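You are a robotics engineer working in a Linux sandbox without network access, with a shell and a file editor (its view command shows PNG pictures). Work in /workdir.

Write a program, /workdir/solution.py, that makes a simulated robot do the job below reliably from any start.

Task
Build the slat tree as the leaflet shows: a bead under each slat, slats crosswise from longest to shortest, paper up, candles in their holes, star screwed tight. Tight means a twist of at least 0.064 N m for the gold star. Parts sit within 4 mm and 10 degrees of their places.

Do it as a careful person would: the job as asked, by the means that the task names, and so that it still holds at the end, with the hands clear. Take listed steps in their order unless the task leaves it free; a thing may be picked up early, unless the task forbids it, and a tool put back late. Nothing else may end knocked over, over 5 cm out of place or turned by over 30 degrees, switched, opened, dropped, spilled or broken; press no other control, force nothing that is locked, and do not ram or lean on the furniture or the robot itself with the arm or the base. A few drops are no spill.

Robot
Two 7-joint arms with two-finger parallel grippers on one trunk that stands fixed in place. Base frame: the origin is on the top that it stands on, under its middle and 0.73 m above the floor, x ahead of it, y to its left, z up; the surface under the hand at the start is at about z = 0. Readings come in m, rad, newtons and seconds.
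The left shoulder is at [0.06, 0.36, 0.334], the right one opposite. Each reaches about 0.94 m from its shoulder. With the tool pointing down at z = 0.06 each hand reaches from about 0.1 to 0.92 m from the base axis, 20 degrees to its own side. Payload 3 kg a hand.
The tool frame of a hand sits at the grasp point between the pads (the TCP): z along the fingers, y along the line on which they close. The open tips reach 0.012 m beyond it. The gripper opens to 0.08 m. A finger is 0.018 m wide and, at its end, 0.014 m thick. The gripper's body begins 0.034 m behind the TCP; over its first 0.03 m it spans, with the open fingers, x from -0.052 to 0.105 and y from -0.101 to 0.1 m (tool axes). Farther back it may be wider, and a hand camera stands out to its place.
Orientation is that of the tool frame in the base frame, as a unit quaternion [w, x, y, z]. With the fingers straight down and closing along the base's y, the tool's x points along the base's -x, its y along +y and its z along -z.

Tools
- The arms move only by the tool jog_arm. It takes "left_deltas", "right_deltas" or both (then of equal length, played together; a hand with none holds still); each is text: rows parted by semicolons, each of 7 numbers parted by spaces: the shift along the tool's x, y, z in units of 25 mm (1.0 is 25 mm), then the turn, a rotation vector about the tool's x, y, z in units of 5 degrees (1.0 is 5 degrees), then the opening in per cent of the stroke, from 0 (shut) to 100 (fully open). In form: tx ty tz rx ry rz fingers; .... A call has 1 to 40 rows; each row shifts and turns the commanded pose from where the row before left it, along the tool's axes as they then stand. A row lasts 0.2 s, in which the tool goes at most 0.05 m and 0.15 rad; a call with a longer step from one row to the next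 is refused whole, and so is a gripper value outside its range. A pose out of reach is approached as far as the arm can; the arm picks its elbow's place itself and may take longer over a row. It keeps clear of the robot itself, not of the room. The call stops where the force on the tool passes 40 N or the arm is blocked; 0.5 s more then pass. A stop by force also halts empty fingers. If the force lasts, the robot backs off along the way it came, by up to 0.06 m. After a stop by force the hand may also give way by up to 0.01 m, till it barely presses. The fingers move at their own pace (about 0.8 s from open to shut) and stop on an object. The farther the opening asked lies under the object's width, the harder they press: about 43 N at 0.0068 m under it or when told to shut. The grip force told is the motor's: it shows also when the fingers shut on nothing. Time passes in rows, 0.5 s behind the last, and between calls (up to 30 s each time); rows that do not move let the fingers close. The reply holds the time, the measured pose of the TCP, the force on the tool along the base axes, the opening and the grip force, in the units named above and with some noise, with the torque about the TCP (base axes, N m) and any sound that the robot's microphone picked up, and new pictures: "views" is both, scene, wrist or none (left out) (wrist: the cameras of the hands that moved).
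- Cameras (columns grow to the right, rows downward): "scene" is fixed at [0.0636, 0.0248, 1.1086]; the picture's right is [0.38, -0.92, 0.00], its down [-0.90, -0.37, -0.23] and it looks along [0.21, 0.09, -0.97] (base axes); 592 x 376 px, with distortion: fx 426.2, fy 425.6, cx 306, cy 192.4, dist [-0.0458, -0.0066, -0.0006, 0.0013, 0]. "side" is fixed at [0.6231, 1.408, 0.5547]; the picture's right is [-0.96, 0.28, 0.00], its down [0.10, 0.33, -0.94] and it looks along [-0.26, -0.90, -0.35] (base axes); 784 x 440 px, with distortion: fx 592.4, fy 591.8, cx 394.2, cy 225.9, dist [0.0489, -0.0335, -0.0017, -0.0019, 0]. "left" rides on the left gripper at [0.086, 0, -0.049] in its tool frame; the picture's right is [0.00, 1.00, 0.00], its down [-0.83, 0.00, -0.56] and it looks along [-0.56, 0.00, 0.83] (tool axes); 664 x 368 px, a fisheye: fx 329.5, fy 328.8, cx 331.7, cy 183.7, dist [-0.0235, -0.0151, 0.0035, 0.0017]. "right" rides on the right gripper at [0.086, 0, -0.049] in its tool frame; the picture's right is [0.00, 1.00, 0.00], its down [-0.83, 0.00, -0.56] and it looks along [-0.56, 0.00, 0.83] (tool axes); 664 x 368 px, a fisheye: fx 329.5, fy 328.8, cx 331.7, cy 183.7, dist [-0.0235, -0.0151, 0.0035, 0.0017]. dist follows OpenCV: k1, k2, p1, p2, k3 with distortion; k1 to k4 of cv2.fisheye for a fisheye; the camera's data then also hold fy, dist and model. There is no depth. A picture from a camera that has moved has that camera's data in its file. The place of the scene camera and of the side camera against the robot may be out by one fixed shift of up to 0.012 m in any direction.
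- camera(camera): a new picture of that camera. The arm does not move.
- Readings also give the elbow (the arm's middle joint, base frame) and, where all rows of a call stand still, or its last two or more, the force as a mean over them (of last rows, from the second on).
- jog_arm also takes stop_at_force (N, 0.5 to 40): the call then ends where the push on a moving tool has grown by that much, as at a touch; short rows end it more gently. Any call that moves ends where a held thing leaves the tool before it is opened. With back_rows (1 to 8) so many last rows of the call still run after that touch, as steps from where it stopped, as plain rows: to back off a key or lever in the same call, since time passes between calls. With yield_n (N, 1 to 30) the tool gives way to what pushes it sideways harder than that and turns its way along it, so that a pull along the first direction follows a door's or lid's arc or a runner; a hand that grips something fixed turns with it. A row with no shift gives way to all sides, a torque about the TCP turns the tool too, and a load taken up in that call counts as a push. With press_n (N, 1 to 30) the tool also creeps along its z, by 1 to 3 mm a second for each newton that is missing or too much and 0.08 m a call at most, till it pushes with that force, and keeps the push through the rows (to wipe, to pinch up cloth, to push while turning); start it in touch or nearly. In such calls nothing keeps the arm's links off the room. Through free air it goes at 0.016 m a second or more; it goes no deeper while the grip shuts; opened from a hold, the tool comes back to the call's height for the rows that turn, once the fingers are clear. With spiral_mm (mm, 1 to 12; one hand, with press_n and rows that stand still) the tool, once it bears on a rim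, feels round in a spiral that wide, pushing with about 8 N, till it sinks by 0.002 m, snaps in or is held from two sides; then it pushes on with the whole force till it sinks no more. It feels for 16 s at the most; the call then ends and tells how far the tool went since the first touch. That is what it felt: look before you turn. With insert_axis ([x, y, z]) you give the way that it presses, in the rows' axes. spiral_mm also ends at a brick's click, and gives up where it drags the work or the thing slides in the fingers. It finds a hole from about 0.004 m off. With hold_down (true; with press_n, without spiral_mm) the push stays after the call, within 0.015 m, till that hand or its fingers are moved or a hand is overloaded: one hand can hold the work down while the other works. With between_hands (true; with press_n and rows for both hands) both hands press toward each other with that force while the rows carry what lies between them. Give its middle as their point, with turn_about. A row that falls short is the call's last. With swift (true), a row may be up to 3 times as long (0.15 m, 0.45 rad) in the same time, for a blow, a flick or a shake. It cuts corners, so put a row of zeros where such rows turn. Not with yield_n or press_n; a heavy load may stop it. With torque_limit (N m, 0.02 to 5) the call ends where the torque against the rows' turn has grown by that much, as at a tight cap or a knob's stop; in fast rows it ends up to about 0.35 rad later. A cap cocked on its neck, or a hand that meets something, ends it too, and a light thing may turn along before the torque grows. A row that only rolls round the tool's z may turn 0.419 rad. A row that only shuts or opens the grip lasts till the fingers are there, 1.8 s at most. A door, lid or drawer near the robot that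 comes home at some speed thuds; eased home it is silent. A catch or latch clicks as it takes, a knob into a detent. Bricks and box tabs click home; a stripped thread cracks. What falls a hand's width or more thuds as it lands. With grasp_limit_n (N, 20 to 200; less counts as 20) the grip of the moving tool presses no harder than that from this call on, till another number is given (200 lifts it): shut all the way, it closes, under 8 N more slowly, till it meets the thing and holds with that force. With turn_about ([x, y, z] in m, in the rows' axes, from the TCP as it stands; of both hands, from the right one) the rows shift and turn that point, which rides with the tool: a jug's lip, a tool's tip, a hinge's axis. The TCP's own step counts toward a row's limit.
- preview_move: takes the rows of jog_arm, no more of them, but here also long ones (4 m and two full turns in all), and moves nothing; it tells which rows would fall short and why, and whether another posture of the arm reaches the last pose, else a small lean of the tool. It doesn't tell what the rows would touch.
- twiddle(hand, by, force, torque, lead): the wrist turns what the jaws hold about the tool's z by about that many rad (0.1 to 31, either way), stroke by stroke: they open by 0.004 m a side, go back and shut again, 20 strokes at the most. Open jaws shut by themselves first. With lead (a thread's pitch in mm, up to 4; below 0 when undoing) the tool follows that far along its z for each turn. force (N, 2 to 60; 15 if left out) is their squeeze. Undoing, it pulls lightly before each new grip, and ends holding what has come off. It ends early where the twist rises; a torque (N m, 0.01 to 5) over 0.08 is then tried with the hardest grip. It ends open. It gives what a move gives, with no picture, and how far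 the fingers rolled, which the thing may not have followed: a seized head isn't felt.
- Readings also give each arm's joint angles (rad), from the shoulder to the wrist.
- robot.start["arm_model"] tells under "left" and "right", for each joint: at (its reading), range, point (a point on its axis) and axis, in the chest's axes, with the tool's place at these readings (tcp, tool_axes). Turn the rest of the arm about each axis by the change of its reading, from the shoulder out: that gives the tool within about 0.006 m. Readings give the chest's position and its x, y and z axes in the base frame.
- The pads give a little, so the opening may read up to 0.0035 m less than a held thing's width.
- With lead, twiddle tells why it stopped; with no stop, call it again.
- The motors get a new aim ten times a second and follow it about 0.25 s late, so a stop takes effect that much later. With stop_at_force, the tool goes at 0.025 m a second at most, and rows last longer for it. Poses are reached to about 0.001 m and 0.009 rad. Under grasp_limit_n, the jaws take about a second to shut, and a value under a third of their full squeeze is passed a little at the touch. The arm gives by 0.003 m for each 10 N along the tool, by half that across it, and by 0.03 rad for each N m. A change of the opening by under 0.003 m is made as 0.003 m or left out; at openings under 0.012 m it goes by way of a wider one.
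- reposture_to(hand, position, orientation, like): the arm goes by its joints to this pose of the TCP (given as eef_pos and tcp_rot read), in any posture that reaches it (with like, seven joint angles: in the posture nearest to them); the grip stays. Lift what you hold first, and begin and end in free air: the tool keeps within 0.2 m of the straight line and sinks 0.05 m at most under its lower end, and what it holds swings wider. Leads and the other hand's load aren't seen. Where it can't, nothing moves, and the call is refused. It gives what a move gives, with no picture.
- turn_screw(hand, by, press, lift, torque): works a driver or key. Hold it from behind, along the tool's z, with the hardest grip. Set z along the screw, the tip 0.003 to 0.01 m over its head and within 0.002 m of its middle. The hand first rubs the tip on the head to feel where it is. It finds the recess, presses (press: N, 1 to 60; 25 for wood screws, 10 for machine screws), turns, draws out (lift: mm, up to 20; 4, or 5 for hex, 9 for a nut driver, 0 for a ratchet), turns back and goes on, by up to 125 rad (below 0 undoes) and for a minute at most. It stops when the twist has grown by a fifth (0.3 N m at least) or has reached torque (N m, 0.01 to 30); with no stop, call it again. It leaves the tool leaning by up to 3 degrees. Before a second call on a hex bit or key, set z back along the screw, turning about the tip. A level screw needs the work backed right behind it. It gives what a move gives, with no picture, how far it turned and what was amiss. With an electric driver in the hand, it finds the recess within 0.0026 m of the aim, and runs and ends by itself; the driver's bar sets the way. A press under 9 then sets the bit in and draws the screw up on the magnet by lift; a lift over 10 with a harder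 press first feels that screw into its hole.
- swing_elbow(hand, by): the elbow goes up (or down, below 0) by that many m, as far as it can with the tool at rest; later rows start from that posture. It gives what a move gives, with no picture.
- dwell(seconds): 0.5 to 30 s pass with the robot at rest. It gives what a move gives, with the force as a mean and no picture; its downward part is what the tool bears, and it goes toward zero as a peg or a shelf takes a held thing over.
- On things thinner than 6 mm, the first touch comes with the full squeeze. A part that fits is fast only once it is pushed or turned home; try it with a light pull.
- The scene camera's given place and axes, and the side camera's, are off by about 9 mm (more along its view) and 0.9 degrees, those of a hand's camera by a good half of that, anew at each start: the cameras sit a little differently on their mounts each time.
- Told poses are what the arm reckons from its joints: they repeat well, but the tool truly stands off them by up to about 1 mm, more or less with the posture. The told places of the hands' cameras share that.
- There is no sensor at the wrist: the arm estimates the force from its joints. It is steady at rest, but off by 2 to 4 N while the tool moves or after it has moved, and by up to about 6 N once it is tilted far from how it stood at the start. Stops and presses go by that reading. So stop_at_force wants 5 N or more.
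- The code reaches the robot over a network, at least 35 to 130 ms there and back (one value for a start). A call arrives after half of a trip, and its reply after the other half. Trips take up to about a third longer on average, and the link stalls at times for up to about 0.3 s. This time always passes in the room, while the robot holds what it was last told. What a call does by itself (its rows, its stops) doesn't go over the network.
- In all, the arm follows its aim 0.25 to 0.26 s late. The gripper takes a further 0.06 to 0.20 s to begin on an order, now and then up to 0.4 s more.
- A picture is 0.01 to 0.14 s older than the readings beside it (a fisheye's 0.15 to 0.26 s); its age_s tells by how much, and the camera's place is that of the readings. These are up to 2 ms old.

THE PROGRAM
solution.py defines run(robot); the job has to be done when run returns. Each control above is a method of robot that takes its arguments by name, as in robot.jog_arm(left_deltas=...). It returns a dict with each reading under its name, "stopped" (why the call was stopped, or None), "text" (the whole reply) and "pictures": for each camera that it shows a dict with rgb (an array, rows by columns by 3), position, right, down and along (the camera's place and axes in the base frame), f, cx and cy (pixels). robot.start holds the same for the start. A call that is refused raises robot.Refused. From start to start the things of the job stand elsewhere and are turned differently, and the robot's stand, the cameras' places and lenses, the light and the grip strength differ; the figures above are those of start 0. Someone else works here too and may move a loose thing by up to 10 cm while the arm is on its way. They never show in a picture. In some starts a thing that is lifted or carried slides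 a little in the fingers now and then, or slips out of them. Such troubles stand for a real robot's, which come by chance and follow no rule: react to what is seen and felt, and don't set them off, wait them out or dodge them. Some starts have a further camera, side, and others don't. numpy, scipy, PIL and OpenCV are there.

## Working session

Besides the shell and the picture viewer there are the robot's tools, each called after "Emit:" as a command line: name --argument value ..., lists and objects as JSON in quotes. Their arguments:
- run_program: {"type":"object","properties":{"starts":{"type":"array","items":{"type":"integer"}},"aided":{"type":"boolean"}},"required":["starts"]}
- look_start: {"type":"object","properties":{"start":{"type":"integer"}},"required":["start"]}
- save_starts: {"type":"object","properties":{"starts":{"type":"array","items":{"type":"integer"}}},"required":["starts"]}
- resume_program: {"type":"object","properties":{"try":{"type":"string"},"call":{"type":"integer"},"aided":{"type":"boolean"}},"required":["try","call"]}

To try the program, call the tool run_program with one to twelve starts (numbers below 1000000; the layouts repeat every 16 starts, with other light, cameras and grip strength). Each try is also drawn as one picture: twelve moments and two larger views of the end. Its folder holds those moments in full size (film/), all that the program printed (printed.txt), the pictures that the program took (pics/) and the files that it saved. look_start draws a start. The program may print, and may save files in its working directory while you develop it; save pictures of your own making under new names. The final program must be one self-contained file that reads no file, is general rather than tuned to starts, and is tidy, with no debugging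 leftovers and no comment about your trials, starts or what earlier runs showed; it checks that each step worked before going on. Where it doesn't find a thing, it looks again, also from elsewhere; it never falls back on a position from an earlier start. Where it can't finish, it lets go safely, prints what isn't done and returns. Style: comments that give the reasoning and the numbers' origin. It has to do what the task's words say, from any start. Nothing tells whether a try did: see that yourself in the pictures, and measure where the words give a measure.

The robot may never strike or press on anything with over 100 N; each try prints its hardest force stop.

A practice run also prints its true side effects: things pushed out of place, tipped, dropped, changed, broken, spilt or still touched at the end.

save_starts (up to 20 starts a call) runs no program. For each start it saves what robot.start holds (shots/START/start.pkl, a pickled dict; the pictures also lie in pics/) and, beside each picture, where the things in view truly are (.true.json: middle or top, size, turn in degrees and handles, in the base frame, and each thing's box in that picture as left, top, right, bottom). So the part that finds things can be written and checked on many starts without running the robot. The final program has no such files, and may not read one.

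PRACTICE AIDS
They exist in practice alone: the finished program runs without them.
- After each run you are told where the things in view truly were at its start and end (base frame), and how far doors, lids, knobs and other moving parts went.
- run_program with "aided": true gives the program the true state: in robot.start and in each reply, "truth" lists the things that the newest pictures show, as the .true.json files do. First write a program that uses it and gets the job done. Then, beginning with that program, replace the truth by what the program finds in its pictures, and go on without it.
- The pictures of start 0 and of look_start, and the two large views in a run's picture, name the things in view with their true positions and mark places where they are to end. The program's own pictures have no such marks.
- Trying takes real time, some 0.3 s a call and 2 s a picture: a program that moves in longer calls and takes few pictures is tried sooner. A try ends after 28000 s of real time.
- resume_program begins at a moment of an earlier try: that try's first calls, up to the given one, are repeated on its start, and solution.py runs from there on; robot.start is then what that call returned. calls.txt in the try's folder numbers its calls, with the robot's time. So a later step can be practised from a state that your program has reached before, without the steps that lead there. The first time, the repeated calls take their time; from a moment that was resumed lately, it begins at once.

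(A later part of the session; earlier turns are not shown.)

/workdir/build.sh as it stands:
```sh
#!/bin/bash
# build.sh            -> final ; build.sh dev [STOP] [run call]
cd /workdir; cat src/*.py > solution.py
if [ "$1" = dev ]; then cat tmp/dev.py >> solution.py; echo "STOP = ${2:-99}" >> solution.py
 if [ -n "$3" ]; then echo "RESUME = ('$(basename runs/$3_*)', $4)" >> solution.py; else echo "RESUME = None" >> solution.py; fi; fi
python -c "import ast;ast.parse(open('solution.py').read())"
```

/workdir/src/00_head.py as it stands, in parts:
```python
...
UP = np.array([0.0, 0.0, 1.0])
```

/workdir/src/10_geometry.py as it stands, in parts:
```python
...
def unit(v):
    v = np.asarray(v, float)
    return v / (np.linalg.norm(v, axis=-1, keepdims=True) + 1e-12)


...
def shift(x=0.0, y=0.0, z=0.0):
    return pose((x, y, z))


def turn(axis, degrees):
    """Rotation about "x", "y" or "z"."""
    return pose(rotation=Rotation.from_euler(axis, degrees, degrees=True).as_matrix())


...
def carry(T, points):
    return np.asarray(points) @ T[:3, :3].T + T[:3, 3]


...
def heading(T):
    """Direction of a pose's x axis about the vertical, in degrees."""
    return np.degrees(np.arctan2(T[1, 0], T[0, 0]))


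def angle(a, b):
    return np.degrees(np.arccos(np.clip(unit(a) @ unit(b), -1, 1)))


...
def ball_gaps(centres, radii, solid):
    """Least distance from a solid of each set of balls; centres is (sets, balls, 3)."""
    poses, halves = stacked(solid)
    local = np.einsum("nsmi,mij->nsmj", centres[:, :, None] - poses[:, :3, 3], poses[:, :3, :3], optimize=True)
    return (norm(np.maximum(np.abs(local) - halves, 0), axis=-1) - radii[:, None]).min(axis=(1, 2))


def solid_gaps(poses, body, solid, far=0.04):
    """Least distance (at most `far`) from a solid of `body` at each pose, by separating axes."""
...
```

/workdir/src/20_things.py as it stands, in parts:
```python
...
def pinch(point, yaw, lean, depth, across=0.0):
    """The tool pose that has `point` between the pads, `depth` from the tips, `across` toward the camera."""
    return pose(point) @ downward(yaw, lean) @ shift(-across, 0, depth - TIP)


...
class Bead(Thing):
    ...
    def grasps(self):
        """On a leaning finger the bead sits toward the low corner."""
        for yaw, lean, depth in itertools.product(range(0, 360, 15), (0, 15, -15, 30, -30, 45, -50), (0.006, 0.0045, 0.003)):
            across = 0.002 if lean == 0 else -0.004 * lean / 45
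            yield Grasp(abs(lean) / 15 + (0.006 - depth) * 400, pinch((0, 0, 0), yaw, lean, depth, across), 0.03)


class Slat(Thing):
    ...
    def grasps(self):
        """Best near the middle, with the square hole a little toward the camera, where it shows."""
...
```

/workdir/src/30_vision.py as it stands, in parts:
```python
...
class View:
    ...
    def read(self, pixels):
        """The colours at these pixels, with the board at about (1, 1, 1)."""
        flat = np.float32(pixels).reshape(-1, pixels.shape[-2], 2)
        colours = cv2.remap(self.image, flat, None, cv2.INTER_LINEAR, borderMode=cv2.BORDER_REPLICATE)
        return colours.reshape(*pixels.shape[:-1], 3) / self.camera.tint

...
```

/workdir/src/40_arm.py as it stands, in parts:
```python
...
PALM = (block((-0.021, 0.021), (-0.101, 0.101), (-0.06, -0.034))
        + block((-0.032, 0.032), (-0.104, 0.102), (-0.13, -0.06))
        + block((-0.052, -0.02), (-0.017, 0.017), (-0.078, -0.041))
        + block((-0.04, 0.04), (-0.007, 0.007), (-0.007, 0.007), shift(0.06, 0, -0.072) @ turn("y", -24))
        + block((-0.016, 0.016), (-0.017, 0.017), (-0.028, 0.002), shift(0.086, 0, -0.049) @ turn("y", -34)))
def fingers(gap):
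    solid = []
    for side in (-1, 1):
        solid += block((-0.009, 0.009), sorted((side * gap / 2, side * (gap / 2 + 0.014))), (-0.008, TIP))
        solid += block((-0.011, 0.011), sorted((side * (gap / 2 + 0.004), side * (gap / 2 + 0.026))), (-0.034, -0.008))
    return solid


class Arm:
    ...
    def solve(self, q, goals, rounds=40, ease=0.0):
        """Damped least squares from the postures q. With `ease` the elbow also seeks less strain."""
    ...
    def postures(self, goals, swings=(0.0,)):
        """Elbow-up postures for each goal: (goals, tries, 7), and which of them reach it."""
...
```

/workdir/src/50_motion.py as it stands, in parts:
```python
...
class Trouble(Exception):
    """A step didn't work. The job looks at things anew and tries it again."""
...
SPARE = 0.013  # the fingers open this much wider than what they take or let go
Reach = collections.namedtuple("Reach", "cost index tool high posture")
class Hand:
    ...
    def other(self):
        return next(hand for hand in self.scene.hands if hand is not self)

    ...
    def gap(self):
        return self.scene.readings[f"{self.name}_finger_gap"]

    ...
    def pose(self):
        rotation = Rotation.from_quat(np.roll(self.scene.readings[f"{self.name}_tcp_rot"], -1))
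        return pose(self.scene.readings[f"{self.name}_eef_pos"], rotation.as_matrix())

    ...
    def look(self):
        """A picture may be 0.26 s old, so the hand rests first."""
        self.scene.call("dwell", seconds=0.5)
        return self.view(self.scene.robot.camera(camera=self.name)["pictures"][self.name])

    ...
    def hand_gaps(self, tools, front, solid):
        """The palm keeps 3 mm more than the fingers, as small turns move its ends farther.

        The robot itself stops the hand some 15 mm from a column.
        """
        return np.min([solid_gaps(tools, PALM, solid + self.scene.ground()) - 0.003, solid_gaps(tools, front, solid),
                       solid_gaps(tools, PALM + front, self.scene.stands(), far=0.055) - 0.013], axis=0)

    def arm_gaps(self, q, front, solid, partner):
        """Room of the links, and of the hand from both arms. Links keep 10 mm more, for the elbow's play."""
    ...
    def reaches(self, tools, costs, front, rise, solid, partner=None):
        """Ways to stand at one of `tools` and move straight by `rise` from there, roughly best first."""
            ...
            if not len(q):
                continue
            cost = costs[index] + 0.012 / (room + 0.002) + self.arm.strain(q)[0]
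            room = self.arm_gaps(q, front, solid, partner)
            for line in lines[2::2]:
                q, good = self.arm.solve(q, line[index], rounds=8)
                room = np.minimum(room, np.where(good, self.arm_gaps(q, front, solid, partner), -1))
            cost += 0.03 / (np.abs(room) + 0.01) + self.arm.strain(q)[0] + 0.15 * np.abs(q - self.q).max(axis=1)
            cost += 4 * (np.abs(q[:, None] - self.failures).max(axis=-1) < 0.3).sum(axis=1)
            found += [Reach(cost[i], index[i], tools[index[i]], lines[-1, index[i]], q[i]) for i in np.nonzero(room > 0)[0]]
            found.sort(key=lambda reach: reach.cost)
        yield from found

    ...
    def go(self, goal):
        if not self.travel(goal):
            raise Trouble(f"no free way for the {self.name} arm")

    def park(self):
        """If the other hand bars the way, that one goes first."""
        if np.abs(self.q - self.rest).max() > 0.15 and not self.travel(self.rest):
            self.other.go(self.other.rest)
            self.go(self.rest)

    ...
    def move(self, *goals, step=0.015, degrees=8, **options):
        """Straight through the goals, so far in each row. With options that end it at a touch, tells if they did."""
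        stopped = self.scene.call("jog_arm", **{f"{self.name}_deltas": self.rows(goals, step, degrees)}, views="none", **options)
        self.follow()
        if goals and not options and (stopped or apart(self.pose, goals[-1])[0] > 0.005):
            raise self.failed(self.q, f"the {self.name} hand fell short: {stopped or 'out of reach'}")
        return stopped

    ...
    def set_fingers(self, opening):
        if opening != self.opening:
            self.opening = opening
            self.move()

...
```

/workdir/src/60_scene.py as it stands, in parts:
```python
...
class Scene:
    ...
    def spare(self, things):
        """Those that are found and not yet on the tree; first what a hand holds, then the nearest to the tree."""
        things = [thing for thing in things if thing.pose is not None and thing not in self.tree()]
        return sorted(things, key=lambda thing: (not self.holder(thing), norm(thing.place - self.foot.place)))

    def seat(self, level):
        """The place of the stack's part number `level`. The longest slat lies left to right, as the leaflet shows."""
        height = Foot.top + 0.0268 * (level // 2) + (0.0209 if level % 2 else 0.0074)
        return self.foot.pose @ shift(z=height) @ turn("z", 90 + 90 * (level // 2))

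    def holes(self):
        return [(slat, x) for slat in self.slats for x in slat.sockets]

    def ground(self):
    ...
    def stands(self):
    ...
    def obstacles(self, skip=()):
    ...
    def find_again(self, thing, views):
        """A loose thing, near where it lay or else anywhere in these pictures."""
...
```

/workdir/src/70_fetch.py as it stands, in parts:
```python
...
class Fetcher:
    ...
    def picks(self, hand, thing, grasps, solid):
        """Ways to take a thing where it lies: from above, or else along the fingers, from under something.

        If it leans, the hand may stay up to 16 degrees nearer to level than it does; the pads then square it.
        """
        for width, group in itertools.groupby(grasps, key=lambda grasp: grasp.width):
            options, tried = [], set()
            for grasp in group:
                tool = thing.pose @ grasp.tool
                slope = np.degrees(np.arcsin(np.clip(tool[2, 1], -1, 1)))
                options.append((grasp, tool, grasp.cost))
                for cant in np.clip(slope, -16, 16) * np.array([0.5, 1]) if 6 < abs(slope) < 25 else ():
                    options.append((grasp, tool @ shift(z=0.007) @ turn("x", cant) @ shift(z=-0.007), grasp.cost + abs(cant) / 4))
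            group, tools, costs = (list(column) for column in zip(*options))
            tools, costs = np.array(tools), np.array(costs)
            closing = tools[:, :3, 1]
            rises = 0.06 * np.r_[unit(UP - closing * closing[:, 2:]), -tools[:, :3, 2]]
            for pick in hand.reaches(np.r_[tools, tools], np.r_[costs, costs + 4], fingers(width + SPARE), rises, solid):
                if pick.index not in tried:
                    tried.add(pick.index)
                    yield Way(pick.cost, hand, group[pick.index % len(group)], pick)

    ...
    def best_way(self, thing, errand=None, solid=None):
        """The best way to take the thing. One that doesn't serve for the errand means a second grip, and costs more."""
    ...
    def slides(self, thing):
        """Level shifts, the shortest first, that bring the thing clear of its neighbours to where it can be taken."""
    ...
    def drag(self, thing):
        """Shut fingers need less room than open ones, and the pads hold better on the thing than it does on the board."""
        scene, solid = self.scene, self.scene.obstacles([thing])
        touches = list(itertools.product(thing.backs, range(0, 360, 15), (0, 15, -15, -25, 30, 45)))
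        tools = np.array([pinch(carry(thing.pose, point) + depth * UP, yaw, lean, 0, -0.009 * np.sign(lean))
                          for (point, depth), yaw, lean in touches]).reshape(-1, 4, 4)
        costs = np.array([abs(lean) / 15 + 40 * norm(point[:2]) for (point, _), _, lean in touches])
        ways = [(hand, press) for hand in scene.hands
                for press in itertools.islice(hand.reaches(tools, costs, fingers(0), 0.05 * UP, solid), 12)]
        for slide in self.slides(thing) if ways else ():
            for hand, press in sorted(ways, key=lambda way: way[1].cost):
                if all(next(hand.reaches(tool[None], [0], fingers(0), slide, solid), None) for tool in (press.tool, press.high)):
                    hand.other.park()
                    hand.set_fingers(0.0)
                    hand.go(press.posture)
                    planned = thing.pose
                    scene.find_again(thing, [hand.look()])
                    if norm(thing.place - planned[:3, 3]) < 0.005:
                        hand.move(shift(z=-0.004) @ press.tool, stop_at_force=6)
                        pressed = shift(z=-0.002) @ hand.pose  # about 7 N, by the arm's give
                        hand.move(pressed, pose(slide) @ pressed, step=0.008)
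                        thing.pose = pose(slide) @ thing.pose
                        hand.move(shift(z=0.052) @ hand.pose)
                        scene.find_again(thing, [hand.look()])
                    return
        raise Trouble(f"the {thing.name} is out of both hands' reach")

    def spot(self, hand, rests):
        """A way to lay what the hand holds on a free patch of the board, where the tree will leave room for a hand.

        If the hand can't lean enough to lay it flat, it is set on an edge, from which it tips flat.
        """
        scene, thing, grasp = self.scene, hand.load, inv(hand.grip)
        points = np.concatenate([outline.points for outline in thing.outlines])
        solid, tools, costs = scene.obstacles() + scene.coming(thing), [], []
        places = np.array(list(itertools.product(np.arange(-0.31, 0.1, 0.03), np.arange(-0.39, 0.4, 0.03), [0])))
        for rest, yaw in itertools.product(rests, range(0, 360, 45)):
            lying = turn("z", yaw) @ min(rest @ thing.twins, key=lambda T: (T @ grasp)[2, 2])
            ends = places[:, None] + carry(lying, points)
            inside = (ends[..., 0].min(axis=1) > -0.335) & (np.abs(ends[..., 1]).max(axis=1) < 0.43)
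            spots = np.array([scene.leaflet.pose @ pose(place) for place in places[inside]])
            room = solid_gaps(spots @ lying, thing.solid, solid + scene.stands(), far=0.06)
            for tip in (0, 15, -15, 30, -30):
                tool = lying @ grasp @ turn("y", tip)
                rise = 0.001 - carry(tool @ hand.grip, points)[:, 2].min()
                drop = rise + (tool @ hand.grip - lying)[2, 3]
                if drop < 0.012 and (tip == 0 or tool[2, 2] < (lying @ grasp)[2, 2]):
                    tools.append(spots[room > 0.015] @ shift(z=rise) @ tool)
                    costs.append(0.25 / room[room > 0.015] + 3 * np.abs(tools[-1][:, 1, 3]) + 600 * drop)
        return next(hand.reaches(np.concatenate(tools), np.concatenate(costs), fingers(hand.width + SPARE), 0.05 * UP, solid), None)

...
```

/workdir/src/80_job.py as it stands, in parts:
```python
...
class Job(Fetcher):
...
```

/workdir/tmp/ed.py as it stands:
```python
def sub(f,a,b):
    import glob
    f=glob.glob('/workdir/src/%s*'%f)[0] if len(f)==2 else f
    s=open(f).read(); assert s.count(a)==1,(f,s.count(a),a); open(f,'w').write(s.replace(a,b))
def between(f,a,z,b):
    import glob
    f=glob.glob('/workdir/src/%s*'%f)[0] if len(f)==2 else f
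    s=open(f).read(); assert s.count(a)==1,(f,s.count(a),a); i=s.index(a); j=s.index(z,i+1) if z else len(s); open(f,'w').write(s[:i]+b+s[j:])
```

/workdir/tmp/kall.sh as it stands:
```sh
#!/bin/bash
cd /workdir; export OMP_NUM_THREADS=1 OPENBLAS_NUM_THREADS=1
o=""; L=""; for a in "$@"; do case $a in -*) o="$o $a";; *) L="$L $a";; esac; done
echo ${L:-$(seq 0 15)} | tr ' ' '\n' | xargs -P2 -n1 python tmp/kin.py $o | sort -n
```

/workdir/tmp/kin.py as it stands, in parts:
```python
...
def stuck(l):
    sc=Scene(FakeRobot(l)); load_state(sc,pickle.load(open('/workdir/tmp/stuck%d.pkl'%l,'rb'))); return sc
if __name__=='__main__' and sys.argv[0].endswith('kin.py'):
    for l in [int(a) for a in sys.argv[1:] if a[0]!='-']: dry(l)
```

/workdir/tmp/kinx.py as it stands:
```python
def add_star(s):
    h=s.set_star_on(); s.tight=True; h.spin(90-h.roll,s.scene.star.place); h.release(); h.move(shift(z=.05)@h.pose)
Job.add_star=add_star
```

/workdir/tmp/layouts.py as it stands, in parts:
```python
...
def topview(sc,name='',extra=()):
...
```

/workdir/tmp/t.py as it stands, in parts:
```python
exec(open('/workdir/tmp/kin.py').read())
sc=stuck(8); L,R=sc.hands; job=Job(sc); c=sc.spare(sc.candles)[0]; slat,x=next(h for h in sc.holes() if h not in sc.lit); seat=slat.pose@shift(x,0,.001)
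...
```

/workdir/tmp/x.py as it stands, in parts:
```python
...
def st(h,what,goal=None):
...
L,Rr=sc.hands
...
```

```bash
cd /workdir && cat tmp/layouts.py | tail -30 && cat > tmp/q1.py <<'EOF'
exec(open('/workdir/tmp/kin.py').read().split("if __name__")[0].replace("for l in","for l in [] and")) if False else None
EOF
tail -5 tmp/kin.py
```

```text
exec(open('/workdir/tmp/v.py').read())
import os
def layout(l):
    """scene after the first survey"""
    s={3:51,8:136,9:153,10:170,11:187,12:204,13:221,14:238,15:255}.get(l); run='030_start%d'%s if s else {0:'028_start0',1:'028_start17'}.get(l)
    sc=Scene(FakeRobot(l))
    if run:
        ck=pickle.load(open('/workdir/runs/%s/ck.pkl'%run,'rb')); load_state(sc,ck[min(ck)])
    else:
        for t,p in zip([sc.leaflet]+sc.everything,pickle.load(open('/workdir/tmp/S%d.pkl'%(17*l),'rb'))): t.pose=p
    sc.readings=dict(sc.readings)
    for h in sc.hands: place(h,h.rest)
    return sc
def place(h,q):
    T=h.arm.tools(q[None])[0]; h.scene.readings.update({h.name+'_eef_pos':T[:3,3],h.name+'_tcp_rot':np.roll(Rotation.from_matrix(T[:3,:3]).as_quat(),1),h.name+'_joint angles':q})
def topview(sc,name='',extra=()):
    im=np.full((330,520,3),255,np.uint8); L=inv(sc.leaflet.pose); px=lambda P:np.int32(np.c_[260-500*P[:,1],110-500*P[:,0]]*16)
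    C=np.array(list(itertools.product((-1,1),repeat=3)))
    for solid,col in [(sc.ground()[:1],(200,200,200)),(POLE+sc.hands[0].arm.stand+sc.hands[1].arm.stand,(90,90,90))]+[(t.body(),tuple(int(130*c) for c in COLOURS[t.colour][::-1]) if t.colour!='white' else (200,100,0)) for t in sc.known()]+list(extra):
        for T,h in solid: cv2.polylines(im,[cv2.convexHull(px(carry(L@T,C*h)))],True,col,1,cv2.LINE_AA,4)
    cv2.putText(im,name,(5,20),0,.6,(0,0,0)); return im
    print(l,'t=%.0f cpu=%.0f'%(sc.robot.t,time.process_time()-t0),'|'.join(' '.join(x.split()) for x in OUT if not x.startswith('STEP') and not (x.startswith('  take') and float(x.split()[-1])<4)),flush=True)
def stuck(l):
    sc=Scene(FakeRobot(l)); load_state(sc,pickle.load(open('/workdir/tmp/stuck%d.pkl'%l,'rb'))); return sc
if __name__=='__main__' and sys.argv[0].endswith('kin.py'):
    for l in [int(a) for a in sys.argv[1:] if a[0]!='-']: dry(l)
```

```bash
cd /workdir && cat > tmp/q1.py <<'EOF'
exec(open('/workdir/tmp/kin.py').read())
sc=stuck(8)
im=topview(sc,'8'); cv2.imwrite('tmp/a.png',cv2.resize(im,None,fx=1.6,fy=1.6))
print(sc.star.pose, sc.foot.place)
job=Job(sc)
for s in job.slides(sc.star): print(s*1000)
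EOF
python tmp/q1.py
```

```text
[[ 0.39 -0.28 -0.88  0.15]
 [-0.92 -0.08 -0.39  0.14]
 [ 0.04  0.96 -0.29  0.02]
 [ 0.    0.    0.    1.  ]] [0.31 0.28 0.01]
[-17.36 -98.48   0.  ]
```

View /workdir/tmp/a.png

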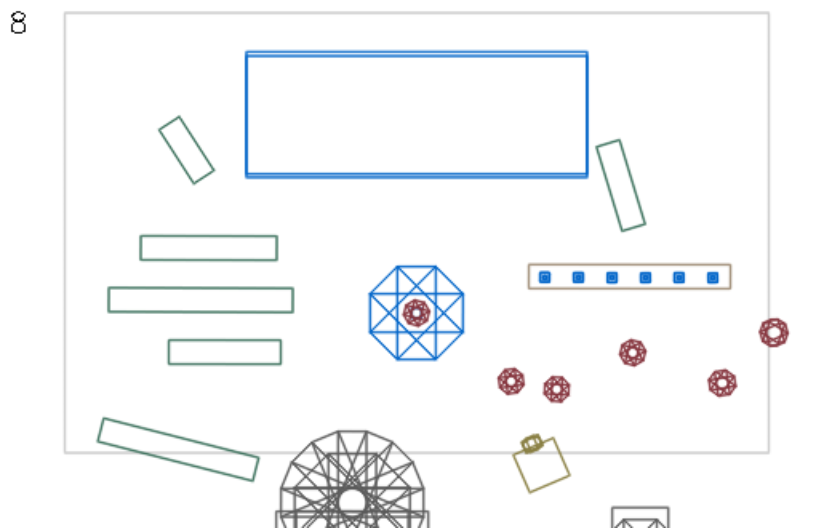

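```bash
cd /workdir && cat > tmp/q1.py <<'EOF'
exec(open('/workdir/tmp/kin.py').read())
sc=stuck(8); job=Job(sc); st=sc.star
for g in st.grasps():
    T=st.pose@g.tool
    if g.width>.02: print('%.1f lean %.0f'%(g.cost,angle(-T[:3,2],UP)), 'stand %.1f'%(1000*solid_gaps(T[None],PALM,sc.stands())[0]),'ground %.1f %.1f'%(1000*solid_gaps(T[None],fingers(.035),sc.ground())[0],1000*solid_gaps(T[None],PALM,sc.ground())[0]), 'obst %.1f'%(1000*solid_gaps(T[None],PALM+fingers(.035),sc.obstacles([st]))[0]))
EOF
python tmp/q1.py; grep -n "" runs/031*/printed.txt | head -30
```

```text
0.0 lean 163 stand 40.0 ground -25.7 -67.7 obst 7.6
0.6 lean 163 stand 40.0 ground -27.6 -65.8 obst 9.3
1.2 lean 163 stand 40.0 ground -28.8 -66.3 obst 10.9
1.0 lean 153 stand 40.0 ground -25.2 -77.0 obst 0.7
1.6 lean 153 stand 40.0 ground -27.0 -75.2 obst 2.3
2.2 lean 153 stand 40.0 ground -28.7 -73.4 obst 4.0
3.3 lean 173 stand 40.0 ground -24.0 -69.9 obst 14.0
3.9 lean 173 stand 40.0 ground -24.2 -71.9 obst 14.0
4.5 lean 173 stand 40.0 ground -26.1 -70.9 obst 14.0
2.0 lean 143 stand 40.0 ground -23.4 -87.5 obst -2.6
2.6 lean 143 stand 40.0 ground -25.0 -85.9 obst -0.8
3.2 lean 143 stand 40.0 ground -26.6 -84.3 obst 1.1
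0.0 lean 17 stand 37.8 ground 2.2 40.0 obst 23.0
0.6 lean 17 stand 37.8 ground 4.1 40.0 obst 24.0
1.2 lean 17 stand 37.8 ground 6.1 40.0 obst 24.6
1.0 lean 7 stand 37.5 ground 3.5 40.0 obst 19.6
1.6 lean 7 stand 37.5 ground 5.5 40.0 obst 20.5
2.2 lean 7 stand 37.5 ground 7.5 40.0 obst 22.4
3.3 lean 27 stand 39.5 ground 1.7 38.9 obst 20.7
3.9 lean 27 stand 39.5 ground 3.5 40.0 obst 21.6
4.5 lean 27 stand 39.5 ground 5.3 40.0 obst 22.5
2.0 lean 4 stand 37.4 ground 3.8 40.0 obst 19.3
2.6 lean 4 stand 37.4 ground 5.8 40.0 obst 19.3
3.2 lean 4 stand 37.4 ground 7.8 40.0 obst 19.3
```

```bash
cd /workdir && cat > tmp/q1.py <<'EOF'
exec(open('/workdir/tmp/kin.py').read())
sc=stuck(8); job=Job(sc); st=sc.star
solid=sc.obstacles([st])
for h in sc.hands:
  for g in list(st.grasps())[12:24:3]:
    T=st.pose@g.tool
    q,ok=h.arm.postures(T[None],(0,.7,-.7,1.4,-1.4)); q=q[0]
    print(h.name,g.cost,ok[0]*1,h.arm_gaps(q,fingers(.035),solid,h.other.rest)*1000, h.hand_gaps(T[None],fingers(.035),solid)*1000, q[:,6])
print(job.best_way(st))
print(heading(T@turn('z',180)))
EOF
python tmp/q1.py; git -C /workdir log 2>/dev/null | head -3
```

```text
left 0.0 [1 0 1 0 1] [ 25.   -11.46  25.36   5.03  23.53] [22.99] [ 0.01 -0.4   0.02 -0.68  0.02]
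left 1.0 [1 0 0 0 0] [42.09 -4.    5.52 -4.8  11.14] [19.64] [ 0.11 -0.59 -0.88 -0.58 -0.93]
left 3.3333333333333335 [1 1 1 0 1] [  7.85   7.85   7.85 -12.18   7.85] [20.68] [-0.    0.01 -0.01 -0.72 -0.01]
left 2.0 [0 0 0 0 0] [62.85 45.58 45.37 29.53 42.2 ] [19.33] [-1.42 -1.72 -1.26 -1.92 -1.23]
right 0.0 [1 1 1 1 1] [-56.26 -35.86 -70.   -29.24 -70.  ] [22.99] [-1.49 -1.29 -1.94 -1.23 -2.14]
right 1.0 [1 1 1 1 1] [-44.33 -39.55 -50.   -33.45 -60.62] [19.64] [-1.89 -1.71 -2.15 -1.62 -2.27]
right 3.3333333333333335 [1 1 1 1 1] [-38.78 -25.83 -70.   -24.04 -68.42] [20.68] [-0.99 -0.9  -1.71 -0.89 -2.04]
right 2.0 [1 1 1 1 1] [-28.77 -14.82 -32.23 -14.79 -34.28] [19.33] [-2.19 -2.03 -2.35 -1.93 -2.43]
None
-157.02866734642419
```

```bash
cd /workdir && cat > tmp/q1.py <<'EOF'
exec(open('/workdir/tmp/kin.py').read())
sc=stuck(8); job=Job(sc); st=sc.star
solid=sc.obstacles([st]); h=sc.hands[0]
for g in list(st.grasps())[12:24:3]:
    T=st.pose@g.tool
    q,ok=h.arm.postures(T[None],(0,.7,-.7,1.4,-1.4)); q=q[0]; print(q[0],h.arm.high)
    for rise in (UP,-T[:3,2]):
      for d in (.02,.04,.06):
        q2,ok2=h.arm.solve(q,np.array([pose(d*rise)@T]*5),rounds=8); print('  ',d,ok[0]*ok2*1,h.arm_gaps(q2,fingers(.035),solid,h.other.rest)*1000,h.hand_gaps((pose(d*rise)@T)[None],fingers(.035),solid)*1000)
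EOF
python tmp/q1.py
```

```text
[ 1.08  0.18  0.02  2.93 -1.66  0.3   0.01] [2.86 1.73 2.86 3.04 2.86 3.12 2.08]
   0.02 [1 0 1 0 1] [ 10.84 -31.08  10.77  -6.85  10.38] [23.46]
   0.04 [0 0 0 0 0] [ 10.84 -32.7   10.14 -22.04   9.64] [26.19]
   0.06 [0 0 0 0 0] [18.2  -0.12 19.05 -4.88 15.98] [26.9]
   0.02 [1 0 1 0 1] [ 11.14 -29.4   11.07  -5.14  11.  ] [24.84]
   0.04 [0 0 0 0 0] [ 11.94 -32.52  11.24 -21.82  10.74] [24.84]
   0.06 [0 0 0 0 0] [  0.33 -38.14   4.1  -22.45   6.35] [24.84]
[ 1.08  0.23 -0.14  2.88 -1.9   0.08  0.11] [2.86 1.73 2.86 3.04 2.86 3.12 2.08]
   0.02 [1 0 0 0 0] [ 14.76 -24.71  -0.53 -25.27   4.45] [24.67]
   0.04 [0 0 0 0 0] [ 11.37 -52.46  -5.41 -52.99   3.42] [26.03]
   0.06 [0 0 0 0 0] [ 31.72 -33.12 -42.84 -32.89 -39.81] [26.78]
   0.02 [1 0 0 0 0] [ 14.48 -24.53  -0.39 -25.09   4.59] [24.53]
   0.04 [0 0 0 0 0] [ 11.49 -52.15  -2.11 -52.75   7.35] [24.53]
   0.06 [0 0 0 0 0] [ 32.68 -33.39 -43.32 -32.96 -39.99] [24.53]
[ 1.27  0.17 -0.01  2.93 -1.48  0.47 -0.  ] [2.86 1.73 2.86 3.04 2.86 3.12 2.08]
   0.02 [1 1 1 0 1] [  7.85   7.85   7.85 -22.43   7.85] [25.29]
   0.04 [0 0 0 0 0] [  3.21  -4.89   3.7  -30.9    3.99] [26.54]
   0.06 [0 0 0 0 0] [ -9.8  -15.04  -7.73 -37.3   -6.65] [27.]
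   0.02 [1 1 1 0 1] [  3.86   3.86   3.86 -22.34   3.86] [18.72]
   0.04 [1 1 1 0 1] [  0.78  -7.5    0.78 -29.58   0.78] [9.63]
   0.06 [0 0 0 0 0] [-13.5  -17.4  -11.85 -34.64 -10.96] [0.55]
[ 1.11  0.2  -0.07  3.02 -0.29 -0.25 -1.42] [2.86 1.73 2.86 3.04 2.86 3.12 2.08]
   0.02 [0 0 0 0 0] [55.54 26.7  49.83 28.78 47.26] [25.14]
   0.04 [0 0 0 0 0] [67.74 67.57 66.64 -9.14 65.82] [25.92]
   0.06 [0 0 0 0 0] [75.78 20.29 65.27 -9.23 61.93] [26.69]
   0.02 [0 0 0 0 0] [55.65 25.61 49.88 28.16 47.33] [24.37]
   0.04 [0 0 0 0 0] [65.58 65.76 64.31 -5.72 63.44] [24.37]
   0.06 [0 0 0 0 0] [79.41 24.78 63.24 -8.26 59.92] [24.37]
```

```bash
cd /workdir && cat > tmp/q1.py <<'EOF'
exec(open('/workdir/tmp/kin.py').read())
sc=stuck(8); job=Job(sc); thing=st=sc.star; scene=sc
solid=sc.obstacles([st])
touches = list(itertools.product(thing.backs, range(0, 360, 15), (0, 15, -15, -25, 30, 45)))
tools = np.array([pinch(carry(thing.pose, point) + depth * UP, yaw, lean, 0, -0.009 * np.sign(lean)) for (point, depth), yaw, lean in touches]).reshape(-1, 4, 4)
costs = np.array([abs(lean) / 15 + 40 * norm(point[:2]) for (point, _), _, lean in touches])
for hand in sc.hands:
    print(hand.name,[(touches[p.index][1:],round(p.cost,1)) for p in itertools.islice(hand.reaches(tools, costs, fingers(0), 0.05 * UP, solid), 12)])
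start=st.pose
for length, yaw in itertools.product((0.04, 0.07, 0.1, 0.14), range(0, 360, 20)):
    slide = carry(turn("z", yaw), (length, 0, 0))
    line = np.array([pose(share * slide) @ start for share in np.linspace(0, 1, 9)])
    gaps = [solid_gaps(line, thing.solid, others, far=0.004) for others in (solid + scene.stands(), scene.ground())]
    if all(gap.min() > gap[0] - 0.001 for gap in gaps): print(length,yaw,end='; ')
EOF
python tmp/q1.py
```

```text
left [((255, -15), np.float64(6.2)), ((255, -15), np.float64(6.3)), ((255, -25), np.float64(6.4)), ((345, 30), np.float64(5.0)), ((345, 30), np.float64(5.0)), ((345, 30), np.float64(5.1)), ((0, 30), np.float64(5.2)), ((0, 30), np.float64(5.2)), ((345, 30), np.float64(5.2)), ((0, 30), np.float64(5.2)), ((0, 30), np.float64(5.3)), ((330, 45), np.float64(5.8))]
right [((225, -25), np.float64(4.7)), ((225, -25), np.float64(5.2)), ((240, -25), np.float64(5.2)), ((30, 30), np.float64(3.3)), ((30, 30), np.float64(3.3)), ((0, 30), np.float64(3.4)), ((15, 30), np.float64(3.4)), ((15, 30), np.float64(3.5)), ((30, 30), np.float64(3.5)), ((0, 30), np.float64(3.5)), ((15, 30), np.float64(3.6)), ((345, 30), np.float64(3.6))]
0.04 80; 0.04 100; 0.04 120; 0.04 140; 0.04 160; 0.04 180; 0.04 200; 0.04 220; 0.04 240; 0.04 260; 0.04 280; 0.07 100; 0.07 120; 0.07 140; 0.07 160; 0.07 180; 0.07 200; 0.07 220; 0.07 240; 0.07 260; 0.1 100; 0.1 120; 0.1 140; 0.1 160; 0.1 180; 0.1 200; 0.1 260; 0.14 140; 0.14 160; 0.14 180; 0.14 260; 
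```

```bash
cd /workdir && cat > tmp/e1.py <<'EOF'
exec(open('/workdir/tmp/ed.py').read())
between('70','''        ways = [(hand, press) for hand in scene.hands
''','''    def spot(''','''        presses = [(hand, press) for hand in scene.hands
                   for press in itertools.islice(hand.reaches(tools, costs, fingers(0), 0.05 * UP, solid), 120)]
        presses = {(hand, press.index): press for hand, press in sorted(presses, key=lambda way: -way[1].cost)}
        for slide in self.slides(thing) if presses else ():
            for (hand, _), press in reversed(presses.items()):
                if all(next(hand.reaches(tool[None], [0], fingers(0), slide, solid), None) for tool in (press.tool, press.high)):
                    return self.slide(hand, thing, press, slide)
        raise Trouble(f"the {thing.name} is out of both hands' reach")

    def slide(self, hand, thing, press, slide):
        planned = thing.place
        hand.other.park()
        hand.set_fingers(0.0)
        hand.go(press.posture)
        self.scene.find_again(thing, [hand.look()])
        if norm(thing.place - planned) < 0.005:
            hand.move(shift(z=-0.004) @ press.tool, stop_at_force=6)
            pressed = shift(z=-0.002) @ hand.pose  # about 7 N, by the arm's give
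            hand.move(pressed, pose(slide) @ pressed, step=0.008)
            thing.pose = pose(slide) @ thing.pose
            hand.move(shift(z=0.052) @ hand.pose)
            self.scene.find_again(thing, [hand.look()])

''')
sub('70','''        presses = {(hand, press.index): press for hand, press in sorted(presses, key=lambda way: -way[1].cost)}
        for slide in self.slides(thing) if presses else ():
            for (hand, _), press in reversed(presses.items()):
''','''        presses = {(hand, press.index): press for hand, press in sorted(presses, key=lambda way: -way[1].cost)}  # the best of each
        for slide in self.slides(thing) if presses else ():
            for (hand, _), press in sorted(presses.items(), key=lambda item: item[1].cost):
''')
sub('70','''            rises = 0.06 * np.r_[unit(UP - closing * closing[:, 2:]), -tools[:, :3, 2]]
            for pick in hand.reaches(np.r_[tools, tools], np.r_[costs, costs + 4], fingers(width + SPARE), rises, solid):
''','''            upward = unit(UP - closing * closing[:, 2:])
            rises = np.r_[0.06 * upward, -0.06 * tools[:, :3, 2], 0.025 * upward]
            for pick in hand.reaches(np.r_[tools, tools, tools], np.r_[costs, costs + 4, costs + 8], fingers(width + SPARE), rises, solid):
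''')
sub('70','''Ways to take a thing where it lies: from above, or else along the fingers, from under something.''','''Ways to take a thing where it lies: from above, or else along the fingers or from only just above.''')
sub('50','''            cost += 4 * (np.abs(q[:, None] - self.failures).max(axis=-1) < 0.3).sum(axis=1)
            found += [Reach(cost[i], index[i], tools[index[i]], lines[-1, index[i]], q[i]) for i in np.nonzero(room > 0)[0]]
''','''            failures = (np.abs(q[:, None] - self.failures).max(axis=-1) < 0.3).sum(axis=1)
            found += [Reach(cost[i] + 4 * failures[i], index[i], tools[index[i]], lines[-1, index[i]], q[i])
                      for i in np.nonzero((room > 0) & (failures < 3))[0]]
''')
EOF
python tmp/e1.py && ./build.sh && (time tmp/kall.sh 8 11) 2>&1 | cut -c1-400
```

```text
8 t=469 cpu=87 == laid bead [-219.85 -270.13 7.51]|== drag 80 mm slat|== laid candle [-279.85 -270.15 0. ]|== laid candle [-279.85 -270.15 0. ]|== laid candle [-279.85 -270.15 0. ]|TROUBLE at 12 2 the candle can't be brought to its place
11 t=589 cpu=77 == drag star|== hand_over star

real	1m31.718s
user	2m41.938s
sys	0m2.538s
```

```bash
cd /workdir && cat > tmp/q1.py <<'EOF'
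exec(open('/workdir/tmp/kin.py').read())
sc=stuck(8); job=Job(sc); h=sc.hands[1]; L=sc.hands[0]
slat,x=next(hole for hole in sc.holes() if hole not in sc.lit); seat=slat.pose@shift(x,0,.001); print(seat[:3,3], L.rest)
cand=sc.spare(sc.candles)[0]; solid=sc.obstacles([cand]); F=fingers(.024)
for lean in (-8,-10,-14,-18):
  for yaw in (-5,0,5,10,15,20,25):
    T=pose(seat[:3,3])@pinch((0,0,.031),yaw,lean,.007); Ts=np.array([T,shift(z=.012)@T,shift(z=.025)@T])
    g=[1000*solid_gaps(Ts,PALM,solid).min(),1000*solid_gaps(Ts,F,solid).min(),1000*solid_gaps(Ts,PALM,sc.stands()).min()]
    q,ok=h.arm.postures(Ts[:1],(0,.7,-.7,1.4,-1.4)); q=q[0]; out=[]
    for j1 in (L.rest[0],L.rest[0]-.3,L.rest[0]+.3):
      r=L.rest.copy(); r[0]=j1
      a=np.min([np.where(ok[0],h.arm_gaps(h.arm.solve(q,np.array([t]*5),rounds=8)[0],F,solid,r),-1) for t in Ts],axis=0); out.append(1000*a.max())
    balls=L.arm.balls(L.rest[None])[0]; local=np.einsum("nbi,nij->nbj", balls - Ts[:, None, :3, 3], Ts[:, :3, :3])
    print(lean,yaw,'tree/fing/stand',np.array(g),'arm',np.array(out),'hand-links %.1f'%(1000*ball_gaps(local,L.arm.radii,PALM).min()))
EOF
python tmp/q1.py
```

```text
[0.22 0.28 0.09] [-2.24 -0.24  0.    2.11 -0.    1.27 -0.  ]
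-8 -5 tree/fing/stand [0.6  5.74 4.01] arm [-2.1  -2.1  -2.74] hand-links 7.9
-8 0 tree/fing/stand [1.91 7.11 4.01] arm [ 5.67  4.55 -0.85] hand-links 15.7
-8 5 tree/fing/stand [0.6  5.74 4.01] arm [ 5.03  6.26 -5.37] hand-links 15.0
-8 10 tree/fing/stand [-0.36  4.25  4.3 ] arm [ 2.49  8.22 -8.56] hand-links 12.5
-8 15 tree/fing/stand [-0.95  2.65 10.46] arm [ 1.79 10.41 -9.91] hand-links 11.8
-8 20 tree/fing/stand [-1.19  0.96 10.4 ] arm [ 2.99 12.72 -9.43] hand-links 13.0
-8 25 tree/fing/stand [-1.05 -0.82 10.4 ] arm [ 4.71  6.67 -8.7 ] hand-links 14.7
-10 -5 tree/fing/stand [2.46 5.55 0.39] arm [-3.25 -4.02 -6.82] hand-links 6.7
-10 0 tree/fing/stand [3.78 6.92 0.39] arm [-0.87 -2.12 -4.4 ] hand-links 14.8
-10 5 tree/fing/stand [2.46 5.55 0.39] arm [ 1.21  0.13 -6.08] hand-links 13.9
-10 10 tree/fing/stand [1.48 4.06 3.4 ] arm [ 2.05  2.69 -8.58] hand-links 12.0
-10 15 tree/fing/stand [0.85 2.46 9.91] arm [ 2.11  5.52 -9.16] hand-links 12.1
-10 20 tree/fing/stand [0.57 0.77 9.46] arm [ 3.71  8.58 -8.68] hand-links 13.7
-10 25 tree/fing/stand [ 0.64 -1.01  9.46] arm [ 2.96  2.96 -8.32] hand-links 13.0
-14 -5 tree/fing/stand [ 6.34  5.2  -6.94] arm [-16.16 -17.08 -15.26] hand-links 4.8
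-14 0 tree/fing/stand [ 7.67  6.57 -6.94] arm [-13.5  -14.13 -10.6 ] hand-links 13.3
-14 5 tree/fing/stand [ 6.34  5.2  -6.94] arm [-10.3  -10.69  -7.55] hand-links 13.0
-14 10 tree/fing/stand [5.32 3.71 1.35] arm [-6.64 -6.81 -7.11] hand-links 12.5
-14 15 tree/fing/stand [4.61 2.11 7.74] arm [-2.59 -2.58 -7.52] hand-links 13.6
-14 20 tree/fing/stand [4.23 0.42 7.46] arm [ 0.08  0.08 -7.79] hand-links 10.1
-14 25 tree/fing/stand [ 4.17 -1.36  7.46] arm [-4.46 -4.46 -8.14] hand-links 5.5
-18 -5 tree/fing/stand [ 10.41   4.9  -14.36] arm [-27.71 -27.97 -25.1 ] hand-links 3.5
-18 0 tree/fing/stand [ 11.76   6.28 -14.36] arm [-23.93 -23.82 -21.66] hand-links 12.5
-18 5 tree/fing/stand [ 10.41   4.91 -10.55] arm [-19.47 -19.04 -17.5 ] hand-links 14.0
-18 10 tree/fing/stand [ 9.34  3.42 -1.1 ] arm [-14.43 -13.74 -12.71] hand-links 14.2
-18 15 tree/fing/stand [8.56 1.82 5.43] arm [-8.92 -8.04 -7.41] hand-links 7.7
-18 20 tree/fing/stand [8.07 0.12 5.3 ] arm [-8.18 -8.18 -8.18] hand-links 1.8
-18 25 tree/fing/stand [ 7.88 -1.65  5.3 ] arm [-11.57 -11.57 -11.57] hand-links -1.6
```

```bash
cd /workdir && cat > tmp/q1.py <<'EOF'
exec(open('/workdir/tmp/kin.py').read())
sc=stuck(8); job=Job(sc); h=sc.hands[1]; L=sc.hands[0]
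slat,x=next(hole for hole in sc.holes() if hole not in sc.lit); seat=slat.pose@shift(x,0,.001)
cand=sc.spare(sc.candles)[0]; solid=sc.obstacles([cand]); F=fingers(.018)
C=list(itertools.product(range(0,360,5),range(-80,91,4),(.031,.024),(0,)))
T=np.array([pose(seat[:3,3])@pinch((0,0,z),yaw,lean,.007,a) for yaw,lean,z,a in C])
G=np.min([[solid_gaps(shift(z=d)@T,PALM,solid+sc.ground())-.003,solid_gaps(shift(z=d)@T,F,solid),solid_gaps(shift(z=d)@T,PALM,sc.stands())-.010] for d in (0,.008,.016)],axis=0)
I=np.nonzero(G.min(0)>-.001)[0]; print(len(I))
for hh in sc.hands:
  q,ok=hh.arm.postures(T[I],(0,.7,-.7,1.4,-1.4)); a=np.where(ok.ravel(),hh.arm_gaps(q.reshape(-1,7),F,solid,hh.other.rest),-1).reshape(-1,5).max(1)
  tot=np.minimum(a,G.min(0)[I])
  for i in np.argsort(-tot)[:25]:
    if tot[i]>-.001: print(hh.name,C[I[i]],G[:,I[i]]*1000,'%.1f'%(1000*a[i]))
EOF
python tmp/q1.py
```

```text
3
```

```bash
cd /workdir && ls runs/ | head -60 | tr '\n' ' '; ls runs/023*/ | head -20; cat shots/8/*/*scene*.true.json 2>/dev/null | head -30; ls shots/8 shots/8/*
```

```text
002_start0 003_start0 004_start0 005_start0 006_start0 007_start0 008_start0 009_start0 010_start0 011_start0 012_start0 013_start0 014_start0 015_start0 016_start0 017_start0 018_start0 019_start0 020_start0 021_start0 022_start0 023_start0 024_start0 025_start0 026_start0 026_start102 026_start119 026_start17 026_start34 026_start51 026_start68 026_start85 027_start0 028_start0 028_start17 028_start51 029_start0 030_start136 030_start153 030_start170 030_start187 030_start204 030_start221 030_start238 030_start255 030_start51 031_start136 calls.txt
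film
film.png
log.txt
pics
printed.txt
solution.py
{"time_s": 0.0, "things": [{"name": "red spacer bead", "centre": [0.212, 0.229, 0.017], "size": [0.03, 0.03, 0.015], "yaw": -138.0, "tilt": 0, "foot_top_z": [0.009, 0.024], "box": [267, 203, 282, 217]}, {"name": "longest tree slat", "centre": [0.324, 0.55, 0.015], "size": [0.23, 0.03, 0.012], "yaw": -90.0, "tilt": 0, "foot_top_z": [0.009, 0.021], "box": [95, 152, 185, 167]}, {"name": "red spacer bead", "centre": [0.214, 0.105, 0.017], "size": [0.03, 0.03, 0.015], "yaw": 51.0, "tilt": 0, "foot_top_z": [0.009, 0.024], "box": [325, 202, 339, 217]}, {"name": "extra long tree slat", "centre": [0.137, 0.578, 0.015], "size": [0.2, 0.03, 0.012], "yaw": 76.0, "tilt": 0, "foot_top_z": [0.009, 0.021]}, {"name": "red spacer bead", "centre": [0.299, 0.147, 0.017], "size": [0.03, 0.03, 0.015], "yaw": 107.0, "tilt": 0, "foot_top_z": [0.009, 0.024], "box": [306, 164, 320, 178]}, {"name": "long tree slat", "centre": [0.389, 0.54, 0.015], "size": [0.17, 0.03, 0.012], "yaw": -90.0, "tilt": 0, "foot_top_z": [0.009, 0.021], "box": [108, 125, 177, 139]}, {"name": "red spacer bead", "centre": [0.222, -0.102, 0.017], "size": [0.03, 0.03, 0.015], "yaw": -6.0, "tilt": 0, "foot_top_z": [0.009, 0.024], "box": [420, 198, 434, 213]}, {"name": "medium tree slat", "centre": [0.259, 0.52, 0.015], "size": [0.14, 0.03, 0.012], "yaw": -90.0, "tilt": 0, "foot_top_z": [0.009, 0.021], "box": [112, 180, 176, 195]}, {"name": "red spacer bead", "centre": [0.285, -0.167, 0.013], "size": [0.03, 0.03, 0.015], "yaw": -42.0, "tilt": 36, "foot_top_z": [-0.005, 0.032], "box": [449, 171, 462, 185]}, {"name": "short tree slat", "centre": [0.468, 0.026, 0.015], "size": [0.11, 0.03, 0.012], "yaw": 17.0, "tilt": 0, "foot_top_z": [0.009, 0.021], "box": [353, 75, 380, 123]},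 {"name": "red spacer bead", "centre": [0.224, 0.162, 0.017], "size": [0.03, 0.03, 0.015], "yaw": 91.0, "tilt": 0, "foot_top_z": [0.009, 0.024], "box": [298, 198, 312, 211]}, {"name": "shortest tree slat", "centre": [0.511, 0.568, 0.015], "size": [0.08, 0.03, 0.012], "yaw": 33.0, "tilt": 0, "foot_top_z": [0.009, 0.021], "box": [130, 82, 146, 99]}, {"name": "wooden peg candle", "centre": [0.354, 0.12, 0.034], "size": [0.011, 0.011, 0.049], "yaw": -90.0, "tilt": 0, "foot_top_z": [0.009, 0.058], "box": [322, 141, 328, 149]}, {"name": "wooden peg candle", "centre": [0.354, 0.078, 0.034], "size": [0.011, 0.011, 0.049], "yaw": -90.0, "tilt": 0, "foot_top_z": [0.009, 0.058], "box": [341, 141, 347, 149]}, {"name": "wooden peg candle", "centre": [0.354, 0.036, 0.034], "size": [0.011, 0.011, 0.049], "yaw": -90.0, "tilt": 0, "foot_top_z": [0.009, 0.058], "box": [360, 141, 366, 149]}, {"name": "wooden peg candle", "centre": [0.354, -0.006, 0.034], "size": [0.011, 0.011, 0.049], "yaw": -90.0, "tilt": 0, "foot_top_z": [0.009, 0.058], "box": [379, 141, 386, 149]}]}shots/8/start.pkl

shots/8:
pics
start.pkl

shots/8/pics:
000_left.json
000_left.png
000_left.true.json
000_right.json
000_right.png
000_right.true.json
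000_scene.json
000_scene.png
000_scene.true.json
000_side.json
000_side.png
000_side.true.json
```

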